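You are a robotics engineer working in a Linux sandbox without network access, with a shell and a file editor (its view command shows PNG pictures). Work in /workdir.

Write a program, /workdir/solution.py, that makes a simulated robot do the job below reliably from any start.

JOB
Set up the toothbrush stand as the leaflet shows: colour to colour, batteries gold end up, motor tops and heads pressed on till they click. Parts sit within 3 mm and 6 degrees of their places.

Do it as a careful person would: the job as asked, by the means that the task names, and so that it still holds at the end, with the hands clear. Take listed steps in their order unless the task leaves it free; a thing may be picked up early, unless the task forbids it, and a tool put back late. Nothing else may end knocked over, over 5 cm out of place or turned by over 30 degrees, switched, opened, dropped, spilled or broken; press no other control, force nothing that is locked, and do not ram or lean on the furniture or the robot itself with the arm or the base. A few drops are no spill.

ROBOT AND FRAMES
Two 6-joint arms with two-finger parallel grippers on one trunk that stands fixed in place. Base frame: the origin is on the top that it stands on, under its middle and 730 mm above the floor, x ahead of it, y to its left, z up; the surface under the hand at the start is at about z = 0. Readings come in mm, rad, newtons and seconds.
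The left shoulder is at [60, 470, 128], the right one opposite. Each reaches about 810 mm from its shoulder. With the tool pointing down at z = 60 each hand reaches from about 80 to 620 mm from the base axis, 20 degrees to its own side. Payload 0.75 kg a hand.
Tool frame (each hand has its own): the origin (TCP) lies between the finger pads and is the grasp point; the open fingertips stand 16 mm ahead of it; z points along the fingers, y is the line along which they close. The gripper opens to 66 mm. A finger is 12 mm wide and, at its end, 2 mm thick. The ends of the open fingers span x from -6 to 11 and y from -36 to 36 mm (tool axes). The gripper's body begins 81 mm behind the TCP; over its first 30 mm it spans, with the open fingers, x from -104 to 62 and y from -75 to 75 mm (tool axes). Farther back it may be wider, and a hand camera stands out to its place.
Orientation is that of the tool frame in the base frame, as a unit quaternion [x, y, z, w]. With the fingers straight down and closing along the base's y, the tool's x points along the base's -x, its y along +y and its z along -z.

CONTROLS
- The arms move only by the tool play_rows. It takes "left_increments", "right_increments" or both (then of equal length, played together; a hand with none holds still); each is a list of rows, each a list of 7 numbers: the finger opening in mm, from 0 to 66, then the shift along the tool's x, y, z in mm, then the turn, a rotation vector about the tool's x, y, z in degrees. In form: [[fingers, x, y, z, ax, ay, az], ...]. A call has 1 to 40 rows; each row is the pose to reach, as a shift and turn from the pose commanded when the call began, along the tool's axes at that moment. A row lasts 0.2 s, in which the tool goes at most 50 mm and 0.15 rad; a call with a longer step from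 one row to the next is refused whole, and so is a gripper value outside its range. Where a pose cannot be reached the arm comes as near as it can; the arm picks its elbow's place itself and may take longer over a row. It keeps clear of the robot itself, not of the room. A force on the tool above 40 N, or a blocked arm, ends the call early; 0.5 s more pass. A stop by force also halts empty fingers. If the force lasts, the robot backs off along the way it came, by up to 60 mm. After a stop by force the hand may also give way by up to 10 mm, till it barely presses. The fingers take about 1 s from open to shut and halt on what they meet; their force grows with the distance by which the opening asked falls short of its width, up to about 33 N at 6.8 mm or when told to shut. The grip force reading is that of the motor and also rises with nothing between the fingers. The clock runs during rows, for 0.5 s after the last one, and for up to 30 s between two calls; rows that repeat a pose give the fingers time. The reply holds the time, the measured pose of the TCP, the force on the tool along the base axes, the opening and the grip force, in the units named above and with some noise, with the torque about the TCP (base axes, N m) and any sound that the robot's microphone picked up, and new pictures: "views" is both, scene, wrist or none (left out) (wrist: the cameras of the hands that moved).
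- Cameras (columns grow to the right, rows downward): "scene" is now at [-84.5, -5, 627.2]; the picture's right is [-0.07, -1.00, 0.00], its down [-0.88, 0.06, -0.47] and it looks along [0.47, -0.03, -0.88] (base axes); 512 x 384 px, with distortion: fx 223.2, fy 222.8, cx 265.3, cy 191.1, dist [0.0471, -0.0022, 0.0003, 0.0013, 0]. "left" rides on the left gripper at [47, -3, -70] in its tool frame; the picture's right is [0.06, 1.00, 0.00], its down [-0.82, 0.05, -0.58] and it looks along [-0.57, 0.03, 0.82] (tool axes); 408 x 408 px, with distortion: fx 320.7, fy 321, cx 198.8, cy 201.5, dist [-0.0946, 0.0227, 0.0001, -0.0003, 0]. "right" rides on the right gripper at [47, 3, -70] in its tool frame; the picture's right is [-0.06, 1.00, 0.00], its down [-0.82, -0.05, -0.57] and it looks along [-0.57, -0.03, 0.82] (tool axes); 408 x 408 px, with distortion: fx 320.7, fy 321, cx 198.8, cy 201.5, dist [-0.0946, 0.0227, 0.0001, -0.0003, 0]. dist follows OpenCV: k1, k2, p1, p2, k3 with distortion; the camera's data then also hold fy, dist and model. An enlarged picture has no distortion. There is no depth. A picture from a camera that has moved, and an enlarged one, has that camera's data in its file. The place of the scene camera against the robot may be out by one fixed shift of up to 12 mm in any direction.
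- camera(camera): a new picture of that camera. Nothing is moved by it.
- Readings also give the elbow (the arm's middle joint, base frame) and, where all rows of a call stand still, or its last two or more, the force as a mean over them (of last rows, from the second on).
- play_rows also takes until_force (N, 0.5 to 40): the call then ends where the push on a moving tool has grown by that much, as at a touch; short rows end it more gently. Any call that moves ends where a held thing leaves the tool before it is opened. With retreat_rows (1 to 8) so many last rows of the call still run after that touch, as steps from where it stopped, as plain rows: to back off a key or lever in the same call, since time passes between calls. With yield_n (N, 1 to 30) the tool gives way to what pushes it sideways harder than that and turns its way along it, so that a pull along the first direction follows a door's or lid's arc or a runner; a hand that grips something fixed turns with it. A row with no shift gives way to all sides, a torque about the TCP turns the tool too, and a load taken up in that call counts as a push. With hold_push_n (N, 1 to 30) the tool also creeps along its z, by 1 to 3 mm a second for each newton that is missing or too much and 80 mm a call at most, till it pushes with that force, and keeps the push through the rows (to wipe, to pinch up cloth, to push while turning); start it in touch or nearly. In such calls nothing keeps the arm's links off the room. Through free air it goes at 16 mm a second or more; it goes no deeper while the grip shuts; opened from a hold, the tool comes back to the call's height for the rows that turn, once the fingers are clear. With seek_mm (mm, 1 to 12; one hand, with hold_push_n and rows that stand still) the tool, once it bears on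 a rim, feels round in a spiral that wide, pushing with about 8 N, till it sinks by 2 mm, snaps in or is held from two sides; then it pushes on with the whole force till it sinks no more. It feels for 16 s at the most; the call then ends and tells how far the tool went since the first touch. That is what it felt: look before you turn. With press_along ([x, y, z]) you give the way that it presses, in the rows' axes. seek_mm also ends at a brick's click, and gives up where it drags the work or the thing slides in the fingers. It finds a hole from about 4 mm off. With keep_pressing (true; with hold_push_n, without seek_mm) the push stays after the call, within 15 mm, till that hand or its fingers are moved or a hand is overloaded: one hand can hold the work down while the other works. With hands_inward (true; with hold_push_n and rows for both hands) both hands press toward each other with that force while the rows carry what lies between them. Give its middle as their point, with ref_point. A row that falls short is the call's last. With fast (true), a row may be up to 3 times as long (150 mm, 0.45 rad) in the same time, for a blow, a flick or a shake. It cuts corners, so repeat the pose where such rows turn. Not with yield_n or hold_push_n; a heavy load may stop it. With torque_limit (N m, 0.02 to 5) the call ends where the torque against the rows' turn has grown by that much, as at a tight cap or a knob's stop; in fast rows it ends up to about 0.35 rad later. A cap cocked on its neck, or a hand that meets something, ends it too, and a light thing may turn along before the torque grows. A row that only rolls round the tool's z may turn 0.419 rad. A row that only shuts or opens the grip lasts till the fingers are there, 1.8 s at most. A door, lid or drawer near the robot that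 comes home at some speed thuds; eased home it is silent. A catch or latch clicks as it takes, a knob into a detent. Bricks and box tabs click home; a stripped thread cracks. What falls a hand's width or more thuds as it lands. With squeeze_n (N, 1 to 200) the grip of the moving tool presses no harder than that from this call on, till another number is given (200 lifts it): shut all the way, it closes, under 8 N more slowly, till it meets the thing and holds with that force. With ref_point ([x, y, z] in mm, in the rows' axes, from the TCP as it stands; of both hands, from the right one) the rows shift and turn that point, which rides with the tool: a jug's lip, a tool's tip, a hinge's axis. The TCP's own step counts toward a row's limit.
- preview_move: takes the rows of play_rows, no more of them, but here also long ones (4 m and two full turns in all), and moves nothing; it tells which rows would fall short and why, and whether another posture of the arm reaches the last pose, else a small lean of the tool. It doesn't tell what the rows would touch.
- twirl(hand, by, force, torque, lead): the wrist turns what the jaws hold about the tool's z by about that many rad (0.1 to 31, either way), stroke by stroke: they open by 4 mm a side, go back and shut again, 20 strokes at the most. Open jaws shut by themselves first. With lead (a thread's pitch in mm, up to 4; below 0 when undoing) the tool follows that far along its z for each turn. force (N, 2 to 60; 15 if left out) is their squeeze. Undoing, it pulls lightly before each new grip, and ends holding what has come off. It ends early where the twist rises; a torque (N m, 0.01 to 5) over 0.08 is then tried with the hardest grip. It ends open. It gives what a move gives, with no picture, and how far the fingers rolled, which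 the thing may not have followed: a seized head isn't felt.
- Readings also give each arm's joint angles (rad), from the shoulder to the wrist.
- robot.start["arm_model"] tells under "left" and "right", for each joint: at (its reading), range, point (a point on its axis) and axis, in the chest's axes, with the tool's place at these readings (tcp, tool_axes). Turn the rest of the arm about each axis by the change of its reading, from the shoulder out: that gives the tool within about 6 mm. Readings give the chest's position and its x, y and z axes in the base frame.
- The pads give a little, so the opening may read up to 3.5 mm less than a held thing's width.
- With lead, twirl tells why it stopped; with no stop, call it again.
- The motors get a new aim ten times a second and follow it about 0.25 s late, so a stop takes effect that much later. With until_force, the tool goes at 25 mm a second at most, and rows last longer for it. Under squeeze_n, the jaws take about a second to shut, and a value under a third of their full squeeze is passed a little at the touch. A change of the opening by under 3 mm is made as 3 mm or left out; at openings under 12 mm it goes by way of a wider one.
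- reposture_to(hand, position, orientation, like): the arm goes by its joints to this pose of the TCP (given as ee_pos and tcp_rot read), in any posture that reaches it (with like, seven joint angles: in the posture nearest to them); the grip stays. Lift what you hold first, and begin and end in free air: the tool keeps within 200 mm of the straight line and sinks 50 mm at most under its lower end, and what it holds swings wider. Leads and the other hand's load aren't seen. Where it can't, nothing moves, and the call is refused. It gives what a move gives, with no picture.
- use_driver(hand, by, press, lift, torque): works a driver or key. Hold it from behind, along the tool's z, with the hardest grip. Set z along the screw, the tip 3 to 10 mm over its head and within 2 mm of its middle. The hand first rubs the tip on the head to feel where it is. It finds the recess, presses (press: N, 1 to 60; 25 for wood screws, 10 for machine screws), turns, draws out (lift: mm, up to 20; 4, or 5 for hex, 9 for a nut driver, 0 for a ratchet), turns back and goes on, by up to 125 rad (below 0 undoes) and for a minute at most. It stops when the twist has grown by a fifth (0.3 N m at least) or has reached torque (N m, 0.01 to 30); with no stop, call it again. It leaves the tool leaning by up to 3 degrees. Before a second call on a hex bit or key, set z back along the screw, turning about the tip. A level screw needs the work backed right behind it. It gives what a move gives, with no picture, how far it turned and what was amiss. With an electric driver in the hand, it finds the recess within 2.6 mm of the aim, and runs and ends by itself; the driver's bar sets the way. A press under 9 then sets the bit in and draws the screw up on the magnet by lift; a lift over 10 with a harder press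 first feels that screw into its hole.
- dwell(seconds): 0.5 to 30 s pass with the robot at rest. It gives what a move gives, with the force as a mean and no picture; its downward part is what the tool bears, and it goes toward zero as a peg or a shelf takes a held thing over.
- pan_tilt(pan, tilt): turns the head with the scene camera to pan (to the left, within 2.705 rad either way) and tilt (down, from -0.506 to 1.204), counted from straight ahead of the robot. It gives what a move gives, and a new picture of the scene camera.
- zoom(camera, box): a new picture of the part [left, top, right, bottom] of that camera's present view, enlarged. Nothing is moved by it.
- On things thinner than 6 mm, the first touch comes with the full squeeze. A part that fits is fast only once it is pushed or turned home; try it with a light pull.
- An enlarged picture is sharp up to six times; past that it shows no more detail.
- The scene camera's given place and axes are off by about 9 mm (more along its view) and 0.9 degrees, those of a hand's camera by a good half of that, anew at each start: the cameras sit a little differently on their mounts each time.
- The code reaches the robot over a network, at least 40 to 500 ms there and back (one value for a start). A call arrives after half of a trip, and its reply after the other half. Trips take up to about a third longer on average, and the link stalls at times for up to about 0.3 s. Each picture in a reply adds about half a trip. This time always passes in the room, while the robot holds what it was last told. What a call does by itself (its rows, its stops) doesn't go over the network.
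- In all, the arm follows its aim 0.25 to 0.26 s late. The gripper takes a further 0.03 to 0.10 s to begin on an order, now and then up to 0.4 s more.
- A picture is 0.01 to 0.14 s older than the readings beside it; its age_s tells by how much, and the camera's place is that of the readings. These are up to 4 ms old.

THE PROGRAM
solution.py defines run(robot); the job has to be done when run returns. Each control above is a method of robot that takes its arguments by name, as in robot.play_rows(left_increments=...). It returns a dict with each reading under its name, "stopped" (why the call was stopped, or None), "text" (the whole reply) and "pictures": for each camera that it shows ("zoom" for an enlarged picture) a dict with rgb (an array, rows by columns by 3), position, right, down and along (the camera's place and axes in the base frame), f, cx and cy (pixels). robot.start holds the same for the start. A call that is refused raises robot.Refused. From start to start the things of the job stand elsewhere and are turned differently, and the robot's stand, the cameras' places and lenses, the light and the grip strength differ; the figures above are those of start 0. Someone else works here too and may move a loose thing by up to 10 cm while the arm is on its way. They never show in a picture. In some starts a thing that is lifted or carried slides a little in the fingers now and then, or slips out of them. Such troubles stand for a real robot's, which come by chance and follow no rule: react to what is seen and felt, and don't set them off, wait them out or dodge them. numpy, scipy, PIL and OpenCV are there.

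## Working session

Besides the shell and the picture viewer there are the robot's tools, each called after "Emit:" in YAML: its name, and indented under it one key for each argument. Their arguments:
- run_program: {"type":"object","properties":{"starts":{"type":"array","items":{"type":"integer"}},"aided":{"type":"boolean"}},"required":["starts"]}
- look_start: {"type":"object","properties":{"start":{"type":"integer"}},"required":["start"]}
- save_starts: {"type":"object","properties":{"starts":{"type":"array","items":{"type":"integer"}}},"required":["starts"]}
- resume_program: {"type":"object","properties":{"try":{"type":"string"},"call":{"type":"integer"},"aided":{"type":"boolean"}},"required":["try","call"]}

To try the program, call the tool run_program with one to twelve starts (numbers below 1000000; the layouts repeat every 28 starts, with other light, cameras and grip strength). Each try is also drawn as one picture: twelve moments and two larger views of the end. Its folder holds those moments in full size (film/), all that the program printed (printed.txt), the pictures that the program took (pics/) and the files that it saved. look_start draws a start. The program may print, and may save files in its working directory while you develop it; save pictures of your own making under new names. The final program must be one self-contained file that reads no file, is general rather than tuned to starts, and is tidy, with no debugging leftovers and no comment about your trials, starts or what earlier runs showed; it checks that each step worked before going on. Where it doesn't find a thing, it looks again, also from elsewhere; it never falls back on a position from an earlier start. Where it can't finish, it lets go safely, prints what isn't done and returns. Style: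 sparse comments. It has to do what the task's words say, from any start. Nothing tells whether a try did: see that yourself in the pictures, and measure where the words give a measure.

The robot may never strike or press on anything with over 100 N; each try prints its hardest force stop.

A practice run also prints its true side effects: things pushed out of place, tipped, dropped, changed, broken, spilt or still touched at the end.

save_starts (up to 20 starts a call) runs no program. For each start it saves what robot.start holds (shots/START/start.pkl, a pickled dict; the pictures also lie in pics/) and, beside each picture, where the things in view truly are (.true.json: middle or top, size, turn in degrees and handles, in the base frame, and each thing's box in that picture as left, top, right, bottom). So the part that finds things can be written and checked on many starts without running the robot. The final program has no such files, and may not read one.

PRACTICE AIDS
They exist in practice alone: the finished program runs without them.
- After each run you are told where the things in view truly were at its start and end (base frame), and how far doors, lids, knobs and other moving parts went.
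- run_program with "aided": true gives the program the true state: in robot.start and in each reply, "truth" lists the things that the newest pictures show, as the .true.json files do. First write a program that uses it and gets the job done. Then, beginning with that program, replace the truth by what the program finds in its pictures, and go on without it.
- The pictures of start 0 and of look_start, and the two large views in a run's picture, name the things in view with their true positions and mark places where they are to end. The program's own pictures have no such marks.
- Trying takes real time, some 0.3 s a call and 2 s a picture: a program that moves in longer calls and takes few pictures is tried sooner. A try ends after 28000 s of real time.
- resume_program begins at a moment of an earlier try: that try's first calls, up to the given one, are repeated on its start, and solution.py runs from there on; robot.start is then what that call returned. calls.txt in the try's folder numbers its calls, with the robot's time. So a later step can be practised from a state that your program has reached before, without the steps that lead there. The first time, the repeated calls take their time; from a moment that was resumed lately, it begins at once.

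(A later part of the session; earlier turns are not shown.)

View /tmp/a.png

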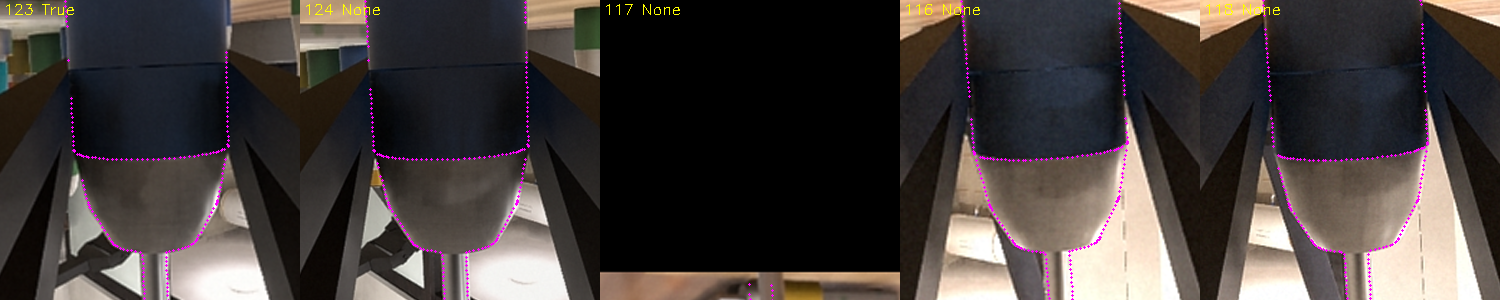

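```bash
cd /workdir && ls && wc -l src/*.py && cat build.py && cat src/01_base.py
```

```text
__pycache__
b.sh
build.py
e.sh
exp
h.sh
lint.py
mont.py
pics
r.sh
res.sh
roll.sh
runs
s.sh
shots
solution.py
src
src_bak10
src_bak11
src_bak12
src_bak8
src_bak9
st.py
start0
tr.sh
v.py
    96 src/01_base.py
   224 src/02_shapes.py
   325 src/03_vision.py
    78 src/04_belief.py
   129 src/05_arm.py
   560 src/06_scene.py
   222 src/07_hand.py
   390 src/08_plan.py
   715 src/09_job.py
  2739 total
"""python3 build.py final | python3 build.py debug [exp ...]; lines ending in #D are dev only"""
import glob,sys,re
parts=[open(f).read().strip('\n') for f in sorted(glob.glob('src/[0-9]*.py'))]
if sys.argv[1:]==['final']:
    parts=['\n'.join(l for l in p.split('\n') if not l.endswith('#D')) for p in parts]
else:
    for extra in sys.argv[1:]: parts.append(open('exp/%s.py'%extra).read().strip('\n'))
open('solution.py','w').write('\n\n\n'.join(parts)+'\n')
"""Sets up the toothbrush stand: beaker and tube, handles, batteries, motor tops, heads.

Every thing has a solid model whose outline is fitted to the pictures. One Kalman filter holds
the poses of the things together with the errors of the cameras and of the arms' readings.
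Lengths are in mm and angles in rad.
"""
import contextlib
import copy
import functools
import itertools

import cv2
import numpy as np
from scipy.spatial import ConvexHull
from scipy.spatial.transform import Rotation

DEG = np.pi / 180
EX, EY, EZ = np.eye(3)


class Trouble(Exception):
    """A step did not work as planned."""


def unit(v):
    return v / np.maximum(np.linalg.norm(v, axis=-1, keepdims=True), 1e-12)


def turn(vector):
    return Rotation.from_rotvec(np.array(vector, float)).as_matrix()


def turn_of(R):
    return Rotation.from_matrix(R).as_rotvec()


def pose(R=np.eye(3), p=(0, 0, 0)):
    R, p = np.asarray(R, float), np.asarray(p, float)
    T = np.zeros(np.broadcast_shapes(R.shape[:-2], p.shape[:-1]) + (4, 4))
    T[..., :3, :3], T[..., :3, 3], T[..., 3, 3] = R, p, 1
    return T


def flat(x, y, yaw=0.0):
    return pose(turn(EZ * yaw), (x, y, 0))


def moved(T, by):
    return pose(T[..., :3, :3], T[..., :3, 3] + by)


def inverse(T):
    R = np.swapaxes(T[..., :3, :3], -1, -2)
    return pose(R, -(R @ T[..., :3, 3:])[..., 0])


def apply(T, points):
    return points @ np.swapaxes(T[..., :3, :3], -1, -2) + T[..., None, :3, 3]


def point(T, local):
    return T[..., :3, :3] @ np.asarray(local, float) + T[..., :3, 3]


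def frame(z, x):
    """Rotation with the given z axis and with its x axis as near as may be to x."""
    z, x = np.broadcast_arrays(unit(np.asarray(z, float)), x)
    y = unit(np.cross(z, x + [1e-7, 2e-7, 3e-7]))
    return np.stack([np.cross(y, z), y, z], -1)


def adjoint(T):
    """Maps a small shift and turn in T's axes to a twist in the axes of T's parent."""
    A = np.zeros((6, 6))
    A[:3, :3] = A[3:, 3:] = T[:3, :3]
    A[:3, 3:] = np.cross(T[:3, 3], T[:3, :3].T).T
    return A


def yaw_of(T):
    return np.arctan2(T[..., 1, 0], T[..., 0, 0])


def tilt_of(T):
    return np.arccos(np.clip(T[..., 2, 2], -1, 1))


def wrap(angle, period=2 * np.pi):
    return (angle + period / 2) % period - period / 2


def spread(shift, angle):
    """Standard deviations of a pose: three shifts in mm and three turns given in degrees."""
    return np.r_[np.broadcast_to(shift, 3), np.broadcast_to(angle, 3) * DEG]
```

```bash
cd /workdir && cat src/02*.py src/03*.py
```

```text
# Solid models. A thing's z is its upright axis and its front is -x.

WOOD, BOARD, WHITE, BLACK, RED, YELLOW, GREEN, BLUE, TEAL, ORANGE, GOLD, OTHER, HOLE = range(13)
COLOURS = {"red": RED, "yellow": YELLOW, "green": GREEN, "blue": BLUE}
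ROW = {"red": 81.0, "yellow": 27.0, "green": -27.0, "blue": -81.0}
SIDES = 32
AROUND = np.arange(SIDES) * 2 * np.pi / SIDES
PLATE_Z, BOARD_Z, BOARD_HALF = 14.0, 8.0, 110.0
SOCKET_X, SOCKET_Z, FLOOR_Z, BUTTON_Z, BRUSH_Z = -34.0, 44.0, 16.0, 55.0, 59.9
BEAKER_AT, TUBE_AT = (28.0, 54.0), (28.0, -54.0)
TUBE = np.array([(16, 14.5, 14.5), (40, 13.4, 16.2), (63, 10.6, 18), (87, 6, 19.8),
                 (110, 0.6, 21.5)])
LEAFLET_HALF, LEAFLET_RUN, LEAFLET_Z = 212.0, 154.0, 266.0


def ring(z, rx, ry=None, at=(0, 0)):
    ry = rx if ry is None else ry
    return np.c_[at[0] + rx * np.cos(AROUND), at[1] + ry * np.sin(AROUND), np.full(SIDES, z)]


def square(z, x0, x1, y0, y1, corner=0.05):
    arc = np.linspace(0, np.pi / 2, SIDES // 4)
    middles = [(x1 - corner, y1 - corner), (x0 + corner, y1 - corner),
               (x0 + corner, y0 + corner), (x1 - corner, y0 + corner)]
    return np.vstack([np.c_[x + corner * np.cos(arc + i * np.pi / 2),
                            y + corner * np.sin(arc + i * np.pi / 2), np.full(len(arc), z)]
                      for i, (x, y) in enumerate(middles)])


def piece(low, high, side, bottom=None):
    return low, high, [side] * SIDES + [side if bottom is None else bottom, side]


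def lathe(profile, at=(0, 0)):
    """Pieces from rows (z, radius, colour from here up to the next row)."""
    return [piece(ring(a[0], a[1], at=at), ring(b[0], b[1], at=at), a[2])
            for a, b in zip(profile, profile[1:])]


def patch(z, radius, colour, at=(0, 0)):
    return piece(ring(z - 0.03, radius, at=at), ring(z + 0.03, radius, at=at), colour)


def sideways(x, z, ry, rz=None):
    return ring(x, ry, rz)[:, [2, 0, 1]] + [0, 0, z]


class Shape:
    """Convex pieces, each spanned by two rings, with a colour class on every face."""

    def __init__(self, pieces, blocks=(), is_round=False, pitch=None, count=900):
        self.is_round = is_round
        self.low, self.high, self.colour = (np.array(v) for v in zip(*pieces))
        self.blocks = list(blocks)
        corners = np.concatenate([self.low, self.high], 1)
        middle = (self.low + self.high) / 2
        axis = unit(self.high.mean(1) - self.low.mean(1))[:, None]
        cap = unit(np.cross(self.low[:, 8] - self.low[:, 0], self.low[:, 16] - self.low[:, 0]))
        cap = (cap * np.sign((cap * axis[:, 0]).sum(1, keepdims=True)))[:, None]
        rise = self.high - self.low
        side = unit(np.cross(np.roll(middle, -1, 1) - middle, rise + np.roll(rise, -1, 1)))
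        side *= np.sign((side * (middle - middle.mean(1, keepdims=True))).sum(2, keepdims=True))
        self.normal = np.concatenate([side, -cap, cap], 1)
        self.offset = (self.normal @ corners.transpose(0, 2, 1)).max(2)
        self.middles = corners.mean(1)
        self.radii = np.linalg.norm(corners - self.middles[:, None], axis=2).max(1)
        self.corners = corners.reshape(-1, 3)
        self.middle = (self.corners.min(0) + self.corners.max(0)) / 2
        self.radius = np.linalg.norm(self.corners - self.middle, axis=1).max()
        self.pitch = pitch or max(0.8, self.radius / 50)
        rings = np.unique(np.concatenate([self.low, self.high]).round(4), axis=0)
        self.rim, self.rim_way = self.along(rings.reshape(-1, 3),
                                            np.roll(rings, -1, 1).reshape(-1, 3))
        self.skin = self.cover(count)

    def along(self, a, b):
        """Evenly spaced points on the segments from a to b, and their directions."""
        length = np.linalg.norm(b - a, axis=1)
        end = np.cumsum(length)
        s = np.arange(self.pitch / 2, end[-1], self.pitch)
        i = np.searchsorted(end, s)
        way = unit(b - a)[i]
        return b[i] - way * (end[i] - s)[:, None], way

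    def outline(self, eye):
        """Points that may lie on an edge in a picture taken from eye, and the edges' directions."""
        facing = self.normal[:, :SIDES] @ eye > self.offset[:, :SIDES]
        change = facing != np.roll(facing, 1, 1)
        if not change.any():
            return self.rim, self.rim_way
        points, way = self.along(self.low[change], self.high[change])
        return np.vstack([self.rim, points]), np.vstack([self.rim_way, way])

    def cast(self, eye, rays):
        """For the rays that hit: their indices, the distances and the colours, farthest first."""
        to = self.middles - eye
        reach = rays @ to.T
        i, j = np.nonzero((to ** 2).sum(1) - reach ** 2 < self.radii ** 2)
        slope = np.einsum("nfk,nk->nf", self.normal[j], rays[i])
        t = (self.offset - self.normal @ eye)[j] / np.where(np.abs(slope) < 1e-9, 1e-9, slope)
        enter = np.where(slope <= -1e-9, t, -np.inf)
        face, near = enter.argmax(1), enter.max(1)
        hit = np.nonzero((near > 0) & (near < np.where(slope > -1e-9, t, np.inf).min(1)))[0]
        hit = hit[np.argsort(-near[hit])]
        return i[hit], near[hit], self.colour[j[hit], face[hit]]

    def cover(self, count):
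        """Points spread over the outside: places, normals times area, colours."""
        ends = [np.broadcast_to(r.mean(1, keepdims=True), r.shape) for r in (self.low, self.high)]
        a = np.stack([self.low, ends[0], ends[1]], 1)
        b = np.stack([self.high, self.low, self.high], 1)
        a2, b2 = np.roll(a, -1, 2), np.roll(b, -1, 2)
        area = np.cumsum(np.linalg.norm(np.cross(b2 - a, b - a2), axis=-1)) / 2
        n = np.arange(count) + 0.5
        at = np.unravel_index(np.searchsorted(area, n / count * area[-1]), a.shape[:3])
        u, v = (n * 0.7549 % 1)[:, None], (n * 0.5698 % 1)[:, None]
        v = np.where(at[1][:, None] > 0, np.sqrt(v), v)
        places = (a[at] * (1 - u) + a2[at] * u) * (1 - v) + (b[at] * (1 - u) + b2[at] * u) * v
        face = at[0], np.where(at[1] > 0, SIDES - 1 + at[1], at[2])
        normals = self.normal[face]
        depth = self.normal @ (places + 0.02 * normals).T - self.offset[..., None]
        depth[at[0], 0, np.arange(count)] = 1
        bare = depth.max(1).min(0) > 0
        return places[bare], normals[bare] * area[-1] / count, self.colour[face][bare]


def post(z0, z1, r0, r1=None, at=(0, 0)):
    """An upright cone as an obstacle."""
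    return "post", np.array([at[0], at[1], (z0 + z1) / 2]), (r0, r0 if r1 is None else r1, z1 - z0)


def box(x0, x1, y0, y1, z0, z1):
    low, high = np.array([x0, y0, z0]), np.array([x1, y1, z1])
    return "box", (low + high) / 2, (high - low) / 2


def handle_shape(colour, with_button=False):
    body = lathe([(0, 12.3, WHITE), (0.8, 13.1, WHITE), (33, 13.2, colour), (69.3, 13.2, WHITE),
                  (77.3, 13, WHITE), (78, 12.3)])
    button = [piece(sideways(-14.3, BUTTON_Z, 3, 4), sideways(-12.2, BUTTON_Z, 5.5, 7.5), OTHER)]
    return Shape(body + [patch(78, 8, OTHER)] + button * with_button, [post(0, 78, 13)],
                 not with_button)


def battery_shape():
    return Shape(lathe([(0, 6.4, BLACK), (0.6, 7, BLACK), (36, 7.1, GOLD),
                        (48.3, 7.2, BLACK), (49, 6.5)])
                 + lathe([(49, 2.7, OTHER), (50.3, 2.7)]) + [patch(0, 5, OTHER)],
                 [post(0, 50, 7)], True)


def top_shape(colour):
    body = lathe([(0, 12.5, colour), (0.8, 13.2, colour), (28.8, 13.2, WHITE), (38.3, 11.2, WHITE),
                  (45, 7.6)])
    return Shape(body + lathe([(45, 2.1, WHITE), (59, 2.1)]) + [patch(0, 8, OTHER)],
                 [post(0, 34, 13), post(34, 45, 12.5, 8), post(45, 59, 2)], True)


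def head_shape(colour):
    neck = lathe([(0, 6.35, colour), (17.5, 6.8, WHITE), (35.3, 4.4, WHITE), (55, 3.45)])
    brush = [piece(sideways(-2.1, BRUSH_Z, 6.85), sideways(3.2, BRUSH_Z, 6.85), WHITE),
             piece(sideways(-10.35, BRUSH_Z, 5.95), sideways(-2.1, BRUSH_Z, 5.95), WHITE, OTHER)]
    return Shape(neck + brush,
                 [post(0, 17, 6.5), post(17, 53, 6.5, 3.3), box(-10.5, 3.3, -6.7, 6.7, 53, 67)])


def beaker_shape():
    return Shape(lathe([(0, 24, ORANGE), (75, 28)]) + [patch(75, 25.6, HOLE)],
                 [post(0, 75, 24, 28)], True)


def tube_shape():
    body = [piece(ring(*a), ring(*b), TEAL) for a, b in zip(TUBE, TUBE[1:])]
    return Shape(lathe([(0, 14, WHITE), (16, 14)]) + body,
                 [post(0, 45, 14.5, 16), box(-12.5, 12.5, -18, 18, 45, 66),
                  box(-9.5, 9.5, -19.5, 19.5, 66, 84), box(-6, 6, -21, 21, 84, 98),
                  box(-3.5, 3.5, -21.5, 21.5, 98, 110)])


def stand_shape():
    def plate(z, inset):
        return square(z, -62.5 + inset, 62.5 - inset, -110 + inset, 110 - inset, 4 - inset)

    pieces = [piece(plate(0, 0), plate(PLATE_Z - 1.5, 0), WHITE),
              piece(plate(PLATE_Z - 1.5, 0), plate(PLATE_Z, 1.5), WHITE)]
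    blocks = [box(-62.5, 62.5, -110, 110, 0, PLATE_Z)]
    cups = [((SOCKET_X, ROW[name]), 18.2, SOCKET_Z, colour) for name, colour in COLOURS.items()]
    for at, radius, z, colour in cups + [(BEAKER_AT, 28.6, 24, OTHER), (TUBE_AT, 18.5, 32, OTHER)]:
        pieces += lathe([(PLATE_Z, radius, colour), (z, radius)], at)
        pieces.append(patch(z, radius - 4.5, OTHER, at))
        blocks.append(post(PLATE_Z, z, radius, at=at))
    return Shape(pieces, blocks, pitch=1.6, count=2400)


def board_shape(radius, z):
    """A parts board with its row of holders or pins."""
    h, row = BOARD_HALF, [(-68, y * 55 / 54) for y in ROW.values()]
    return Shape([piece(square(0, -h, h, -h, h), square(BOARD_Z, -h, h, -h, h), BOARD)]
                 + [lathe([(BOARD_Z, radius, OTHER), (z, radius)], at)[0] for at in row],
                 [box(-h, h, -h, h, 0, BOARD_Z)] + [post(BOARD_Z, z, radius, at=at) for at in row])


def leaflet_shape():
    h, run = LEAFLET_HALF, LEAFLET_RUN
    return Shape([piece(square(0, 0, run + 26, -h, h), square(LEAFLET_Z, run - 1, run + 1, -h, h),
                        WHITE)], [("tent", np.array([run, 0, 0]), (run, h, LEAFLET_Z))])


FINGER = np.array([(16, -1.4, 8.5, -0.1, 1.7), (-36, -20.2, 19.3, 5.15, 23.3),
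                   (-50, -26, 27, 6.3, 40), (-80, -26, 27, 6.3, 60)])


@functools.lru_cache(8)
def fingers_shape(opening):
    """Both fingers in the tool frame, from rows (z, x0, x1, inner face, outer face)."""
    pieces = []
    for side in (1, -1):
        rings = [square(z, x0, x1, *sorted([side * (opening / 2 + a), side * (opening / 2 + b)]))
                 for z, x0, x1, a, b in FINGER]
        pieces += [piece(low, high, OTHER if i else BLACK)
                   for i, (high, low) in enumerate(zip(rings, rings[1:]))]
    return Shape(pieces, pitch=1.0)


# Pictures. A colour is described by log(R/G), log(G/B) and the log of its brightness.

TINTS = [  # class, share of a usual picture, mean, standard deviations, their correlation
    (WOOD, 0.35, (0.30, 0.33, 4.60), (0.06, 0.07, 0.30), 0.6),
    (BOARD, 0.15, (0.23, 0.40, 4.75), (0.04, 0.08, 0.25), 0.5),
    (WHITE, 0.15, (0.06, 0.08, 5.00), (0.045, 0.06, 0.35), 0.6),
    (BLACK, 0.10, (0.10, 0.12, 3.50), (0.10, 0.11, 0.35), 0.7),
    (RED, 0.02, (0.92, 0.14, 4.25), (0.18, 0.09, 0.35), 0.3),
    (YELLOW, 0.02, (0.22, 1.12, 4.55), (0.05, 0.25, 0.35), 0.3),
    (GREEN, 0.02, (-0.43, 0.45, 4.45), (0.14, 0.10, 0.38), -0.2),
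    (BLUE, 0.02, (-0.36, -0.39, 4.35), (0.12, 0.13, 0.38), 0.7),
    (TEAL, 0.02, (-0.92, -0.03, 4.40), (0.30, 0.07, 0.35), 0.4),
    (ORANGE, 0.02, (0.72, 1.20, 4.10), (0.09, 0.28, 0.40), 0.5),
    (GOLD, 0.01, (0.47, 1.20, 4.05), (0.08, 0.30, 0.30), 0.5),
    (OTHER, 0.12, (0.15, 0.30, 4.30), (0.60, 0.70, 0.80), 0.0)]
SHARE, TINT, TINT_SPREAD, TINT_TIE = (np.array(v) for v in list(zip(*TINTS))[1:])
TINT_WEIGHT = np.linalg.inv([np.outer(s, s) * [[1, r, 0], [r, 1, 0], [0, 0, 1]]
                             for s, r in zip(TINT_SPREAD, TINT_TIE)])
CELL_LOW, CELL_SIZE, CELLS = np.array([-1.8, -1.1, 2.0]), np.array([0.03, 0.04, 0.2]), (120, 90, 20)


def class_chances(tints):
    off = tints[:, None] - TINT
    far = np.einsum("nki,kij,nkj->nk", off, TINT_WEIGHT, off, optimize=True)
    chance = SHARE * np.sqrt(np.linalg.det(TINT_WEIGHT)) * (1 + far / 12) ** -7.5
    return chance / chance.sum(1, keepdims=True)


def agreement_table():
    """For each cell of colour space and each class: from -1 (not it) to 1 (it).

    A blank row follows, and then the cells again for pixels that can only speak against a class.
    """
    tints = CELL_LOW + (np.indices(CELLS).reshape(3, -1).T + 0.5) * CELL_SIZE
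    chances = np.vstack([class_chances(some) for some in np.array_split(tints, 20)])
    odds = np.log(np.float32(chances / np.maximum(SHARE, 0.08)) + 1e-9)
    odds[:, OTHER] = 0
    table = np.vstack([np.clip(odds / 1.5, -1, 1), np.zeros(len(TINT))])
    for colour, alike in ((GOLD, YELLOW), (YELLOW, GOLD), (ORANGE, GOLD)):
        table[:-1, colour] = np.maximum(table[:-1, colour], np.clip(odds[:, alike] / 1.5, -1, 0.4))
    table = np.c_[table, np.maximum(table[:, ORANGE], table[:, BLACK])]
    return np.vstack([table, np.minimum(table, 0)]).astype(np.float32)


AGREEMENT = agreement_table()
IN_SHADE = AGREEMENT.copy()  # under the hand, white may look as dark as black
IN_SHADE[:, WHITE] = AGREEMENT[:, [WHITE, BLACK]].max(1)
BLANK = int(np.prod(CELLS))


class View:
    """A picture without distortion, seen from the frame `camera`."""

    def __init__(self, camera, rgb, f, centre):
        self.camera, self.f, self.centre = camera, f, np.array(centre, float)
        self.size, self.agreement = np.array(rgb.shape[1::-1]), AGREEMENT
        self.rgb = np.sqrt(rgb.astype(np.float32) + 8)
        logs = np.log(cv2.GaussianBlur(rgb, (3, 3), 0.7).astype(np.float32) + 8)
        tints = logs @ np.float32([[1, 0, 1 / 3], [-1, 1, 1 / 3], [0, -1, 1 / 3]])
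        filled = rgb.any(2)
        step = max(1, filled.sum() // 3000)
        tints -= self.colour_cast(tints[filled][::step])
        cell = ((tints - np.float32(CELL_LOW)) / np.float32(CELL_SIZE)).astype(np.int32)
        self.cell = np.int32(np.ravel_multi_index(tuple(cell.transpose(2, 0, 1)), CELLS, "clip"))
        self.cell[~filled] = BLANK
        self.cell[[0, -1]] = self.cell[:, [0, -1]] = BLANK

    @staticmethod
    def colour_cast(tints):
        cast = np.zeros(3)
        for _ in range(5):
            chance = class_chances(tints - cast)
            count = chance.sum(0) + 1e-6
            weight = np.minimum(count / len(tints) * 10, 1)[:, None, None] * TINT_WEIGHT
            off = chance.T @ tints / count[:, None] - TINT
            cast = np.linalg.solve(weight.sum(0) + np.diag([150, 100, 8]),
                                   np.einsum("kij,kj->i", weight, off))
        return cast.astype(np.float32)

    def in_shade(self):
        view = copy.copy(self)
        view.agreement = IN_SHADE
        return view

    def project(self, points):
        return self.f * points[..., :2] / np.maximum(points[..., 2:], 1) + self.centre

    def rays(self, pixels):
        flat_rays = (pixels - self.centre) / self.f
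        return unit(np.concatenate([flat_rays, np.ones_like(flat_rays[..., :1])], -1))

    def cells_at(self, pixels, cell=None):
        at = np.clip(pixels + 0.5, 0, self.size - 1).astype(int)
        return (self.cell if cell is None else cell)[at[..., 1], at[..., 0]]

    def shows(self, pixels, margin=0):
        return ((pixels > margin) & (pixels < self.size - 1 - margin)).all(-1) \
            & (self.cells_at(pixels) != BLANK)

    def slopes(self, T, points):
        """How the pixels of a thing's points move with a small shift and turn of the thing."""
        seen = apply(T, points)
        lens = np.zeros((len(points), 2, 3))
        lens[:, 0, 0] = lens[:, 1, 1] = 1
        lens[:, :, 2] = -seen[:, :2] / seen[:, 2:]
        shift = lens * (self.f / seen[:, 2])[:, None, None] @ T[:3, :3]
        return np.concatenate([shift, np.cross(points[:, None], shift)], 2)


def first_hits(rays, solids):
    """The nearest of the solids (shape, pose in the camera) on each ray: which, how far, colour."""
    which, far = np.full(len(rays), -1), np.full(len(rays), np.inf)
    colour = np.full(len(rays), OTHER)
    for k, (shape, T) in enumerate(solids):
        middle = point(T, shape.middle)
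        near = np.nonzero(middle @ middle - (rays @ middle) ** 2 < shape.radius ** 2)[0]
        if len(near):
            i, t, c = shape.cast(inverse(T)[:3, 3], rays[near] @ T[:3, :3])
            closer = t < far[near[i]]
            i = near[i[closer]]
            which[i], far[i], colour[i] = k, t[closer], c[closer]
    return which, far, colour


def in_sight(view, seen, solids):
    """Mask of the points, given in the camera, that are in the picture and behind no solid."""
    mask = (seen[..., 2] > 15) & view.shows(view.project(seen))
    mask[mask] = first_hits(unit(seen[mask]), solids)[1] > np.linalg.norm(seen[mask], axis=1) - 0.5
    return mask


def visible_skin(view, shape, T, others):
    """Mask of the skin points in sight, and the area in pixels that each stands for."""
    places, normals, _ = shape.skin
    seen = apply(T, places)
    area = -((normals @ T[:3, :3].T) * seen).sum(1) * view.f ** 2 / np.maximum(seen[:, 2], 15) ** 3
    mask = area > 0
    mask[mask] = in_sight(view, seen[mask], [(shape, T)] + others)
    return mask, area


def skin_scores(view, shape, poses, mask=slice(None), cell=None):
    """For each pose: the pixels that have the model's colours, less those that have others."""
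    places, normals, colours = (v[mask] for v in shape.skin)
    seen = apply(poses, places)
    facing = inverse(poses)[:, :3, 3] @ normals.T - (places * normals).sum(1)
    area = np.maximum(facing, 0) * view.f ** 2 / np.maximum(seen[..., 2], 15) ** 3
    return (view.agreement[view.cells_at(view.project(seen), cell), colours] * area).sum(1)


def not_glancing(shape, T, least=0.5):
    """Mask of the skin points that face the camera enough to show their own colour."""
    places, normals, _ = shape.skin
    return (unit(normals) * unit(inverse(T)[:3, 3] - places)).sum(1) > least


def skin_agreement(view, shape, T, others):
    """How well the colour that fits worst agrees, from -1 to 1, and the pixels in sight."""
    mask, area = visible_skin(view, shape, T, others)
    mask &= shape.skin[2] != OTHER
    pixels = area[mask].sum()
    mask &= not_glancing(shape, T)
    places, colours, area = shape.skin[0][mask], shape.skin[2][mask], area[mask]
    agree = view.agreement[view.cells_at(view.project(apply(T, places))), colours]
    means = [np.average(agree[colours == c], weights=area[colours == c]) for c in set(colours)
             if area[colours == c].sum() > 0.12 * area.sum() and (colours == c).sum() > 5]
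    return min(means, default=0.15), pixels


def nudged(T, steps):
    return T @ pose(turn(steps[..., 3:]), steps[..., :3])


def best_pose(T, prior, rate, count):
    """The pose within the prior that rate(poses, round) likes best, by rounds of random tries."""
    rng = np.random.default_rng(0)
    values, axes = np.linalg.eigh(prior)
    root = axes * np.sqrt(np.maximum(values, 0))
    mean, shape_of = np.zeros(6), np.eye(6) * 1.3
    for k in range(6):
        tries = mean + rng.normal(size=(count, 6)) @ shape_of.T
        tries[0] = mean
        score = rate(nudged(T, tries @ root.T), k)
        penalty = (tries ** 2).sum(1) * np.abs(score).max() / 300
        order = np.argsort(penalty - score)[:max(20, count // 16)]
        mean = tries[order].mean(0)
        shape_of = np.linalg.cholesky(np.cov(tries[order].T) + 0.15 * shape_of @ shape_of.T)
    return nudged(T, root @ mean), score[order].mean()


def align(view, shape, T, prior, mask=slice(None), cell=None, count=160):
    """The pose within the prior whose colours fit best."""
    def rate(poses, _):
        return skin_scores(view, shape, poses, mask, cell)

    return best_pose(T, prior, rate, count)[0]


def edge_maps(view):
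    """From coarse to fine, and for eight directions: how near each pixel is to such an edge."""
    smooth = cv2.GaussianBlur(view.rgb, (0, 0), 0.8)
    across, down = (cv2.Sobel(smooth, -1, *way) / 8 for way in ((1, 0), (0, 1)))
    slopes = np.array([np.linalg.norm(across * np.cos(a) + down * np.sin(a), axis=2)
                       for a in np.float32(np.arange(8) * np.pi / 8)])
    most = slopes.max(0) + 1e-6
    maps = np.clip((most - 0.12) / 0.35, 0, 1) * (slopes / most) ** 8
    return np.array([[cv2.GaussianBlur(cv2.dilate(layer, np.ones((n, n))), (0, 0), 0.5 + n / 3)
                      for layer in maps] for n in (7, 3, 1)])


def outline_rating(view, maps, shape, T, others):
    """A function that rates poses near T by how much of the outline lies on edges."""
    points, normal = model_edges(view, shape, T, others)[:2]
    way = np.round(np.arctan2(normal[:, 1], normal[:, 0]) * 8 / np.pi).astype(int) % 8
    weight = apply(T, points)[:, 2] ** -2.0
    weight *= (len(points) > 15) / (weight.sum() + 1e-12)

    def rate(poses, fineness=5):
        at = np.clip(view.project(apply(poses, points)) + 0.5, 0, view.size - 1).astype(int)
        return maps[fineness // 2][way, at[..., 1], at[..., 0]] @ weight

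    return rate


def model_edges(view, shape, T, others):
    """The thing's edges in sight: points, their normals in the picture and both sides' colours."""
    points, way = shape.outline(inverse(T)[:3, 3])
    seen = apply(T, points)
    pixels = view.project(seen)
    keep = (seen[:, 2] > 15) & view.shows(pixels, 5)
    points, way, seen, pixels = points[keep], way[keep], seen[keep], pixels[keep]
    normal = unit(view.project(apply(T, points + way * 0.1)) - pixels)[:, ::-1] * [1, -1]
    step = np.array([-0.3, 0.3, -2.5, 2.5])[:, None, None]
    hits = first_hits(view.rays(pixels + step * normal).reshape(-1, 3), [(shape, T)] + others)
    which, far, colour = (v.reshape(4, -1) for v in hits)
    behind = far - np.linalg.norm(seen, axis=1)
    blur = 1 + 4 * np.sqrt(seen[:, 2] / view.f)
    on = (which[:2] == 0) & (np.abs(behind[:2]) < blur)
    clear = (behind[:2] > -blur).all(0) & (which[:2] == which[2:]).all(0) \
        & (colour[:2] == colour[2:]).all(0)
    outline = on.any(0) & (which[:2] != 0).any(0) & ((behind[:2].max(0) > 2 * blur) | ~on.all(0))
    outline &= np.where(on[0], which[1] <= 0, which[0] <= 0) | (behind[:2].max(0) > 2 * blur) \
        | (colour[0] != colour[1])
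    step_down = on.any(0) & (behind[:2].max(0) > 2 * blur)
    border = (which[:2] == 0).all(0) & (colour[0] != colour[1]) & (colour[:2] != OTHER).all(0)
    keep = clear & on.any(0) & (outline | step_down & (colour[0] != colour[1]) | border)
    flip = ~on[0]
    normal[flip] *= -1
    inner, outer = np.where(flip, colour[1], colour[0]), np.where(flip, colour[0], colour[1])
    keep &= (inner != OTHER) & ((inner != outer) | (inner == WHITE))
    return points[keep], normal[keep], inner[keep], outer[keep], ~on.all(0)[keep]


def find_edges(view, pixels, normal, inner, outer, reach):
    """Offsets along the normals to the likeliest edges in the picture, and how sure each is."""
    steps = np.arange(-reach - 3, reach + 3.1, 0.5)
    line = pixels[:, None] + steps[:, None] * normal[:, None]
    side = normal[:, None, ::-1] * [1, -1]
    profile = sum(cv2.remap(view.rgb, np.float32(line + k * side), None, cv2.INTER_CUBIC,
                            borderMode=cv2.BORDER_REPLICATE) for k in (-1, 0, 1)) / 3
    slope = np.linalg.norm(profile[:, 4:] - profile[:, :-4], axis=2)
    cells = view.cells_at(line)
    side_of = view.agreement[cells, inner[:, None]] - 0.5 * view.agreement[cells, outer[:, None]]
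    change = (side_of[:, :-12] + side_of[:, 2:-10] - side_of[:, 10:-2] - side_of[:, 12:]) / 2
    darker = (outer == HOLE) * 1 - (inner == HOLE)
    fall = (profile[:, 2:-10] - profile[:, 10:-2]).mean(2) * darker[:, None]
    change = np.where(darker[:, None] != 0, fall.clip(-1, 1), change)
    before, here, after = slope[:, 3:-5], slope[:, 4:-4], slope[:, 5:-3]
    offsets = steps[6:-6]
    merit = np.log(here + 0.1) + 0.8 * change - 0.8 * (offsets / reach) ** 2
    merit[(here < before) | (here <= after)] = -99
    best = np.arange(len(pixels)), merit.argmax(1)
    bend = np.minimum(before[best] - 2 * here[best] + after[best], -1e-6)
    sure = np.clip((here[best] - 0.4) / 1.2, 0, 1) * np.clip(0.4 + 0.6 * change[best], 0.05, 1)
    return offsets[best[1]] + 0.25 * (before[best] - after[best]) / bend, sure * (merit[best] > -99)


def difference(A, B):
    """The small shift and turn, in A's axes, that leads from A to B."""
    D = inverse(A) @ B
    return np.r_[D[:3, 3], turn_of(D[:3, :3])]


def fit_edges(view, shape, expected, prior, T, others, reach=4):
    """Fits the outline, beginning at T.

    Returns the pose, the evidence (rows H and values y with H @ step = y at unit noise)
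    and the share of the edges that were found; or None if too few edges are in sight.
    """
    stiffness = np.zeros((7, 7))
    stiffness[:6, :6] = np.linalg.inv(prior + np.diag(spread(0.01, 0.01) ** 2))
    grown = 0.0
    passes = np.geomspace(2 * reach, 3, 3 + (reach > 6)).round()
    for reach, tolerance in zip(passes, (passes - 0.6) / 2):
        points, normal, inner, outer, is_outline = model_edges(view, shape, T, others)
        if len(points) < 15:
            return None
        scale = view.f / point(T, shape.middle)[2].clip(30)
        stiffness[6, 6] = 1 / (0.25 ** 2 + (0.08 * scale) ** 2)
        pixels = view.project(apply(T, points))
        offset, sure = find_edges(view, pixels, normal, inner, outer, reach)
        sure = sure * min(1, shape.pitch * scale / 3) / 0.6 ** 2
        target = (pixels * normal).sum(1) + offset
        swing = np.abs((normal * view.slopes(T, points)[:, :, 5]).sum(1))
        turning = swing > 0.25 * scale * np.hypot(*points.T[:2]).clip(0, 15)
        turning &= not shape.is_round
        for width in tolerance * np.array([3, 2, 1.4, 1, 1]):
            J = np.c_[np.einsum("ni,nij->nj", normal, view.slopes(T, points)), is_outline]
            J[:, 5] *= turning
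            miss = target - (view.project(apply(T, points)) * normal).sum(1) - grown * is_outline
            weight = sure / (1 + (miss / width) ** 2) ** 2
            info, pull = J.T * weight @ J, J.T * weight @ miss
            off = np.r_[difference(expected, T), grown]
            off[5] *= not shape.is_round
            step = np.linalg.solve(info + stiffness, pull - stiffness @ off)
            fitted, grown_at = T, grown
            T, grown = nudged(T, step[:6]), grown + step[6]
    share = info[:6, 6] / (info[6, 6] + stiffness[6, 6])
    pull = pull[:6] - share * (pull[6] - stiffness[6, 6] * grown_at)
    values, axes = np.linalg.eigh(info[:6, :6] - np.outer(share, info[6, :6]))
    values = np.sqrt(np.maximum(values, 1e-9))
    found = (np.abs(miss) < 1.2) & (sure > 0.15 * sure.max())
    telling = inner != outer
    return fitted, (values[:, None] * axes.T, axes.T @ pull / values), \
        found[telling].sum() / max(telling.sum(), 12)
```

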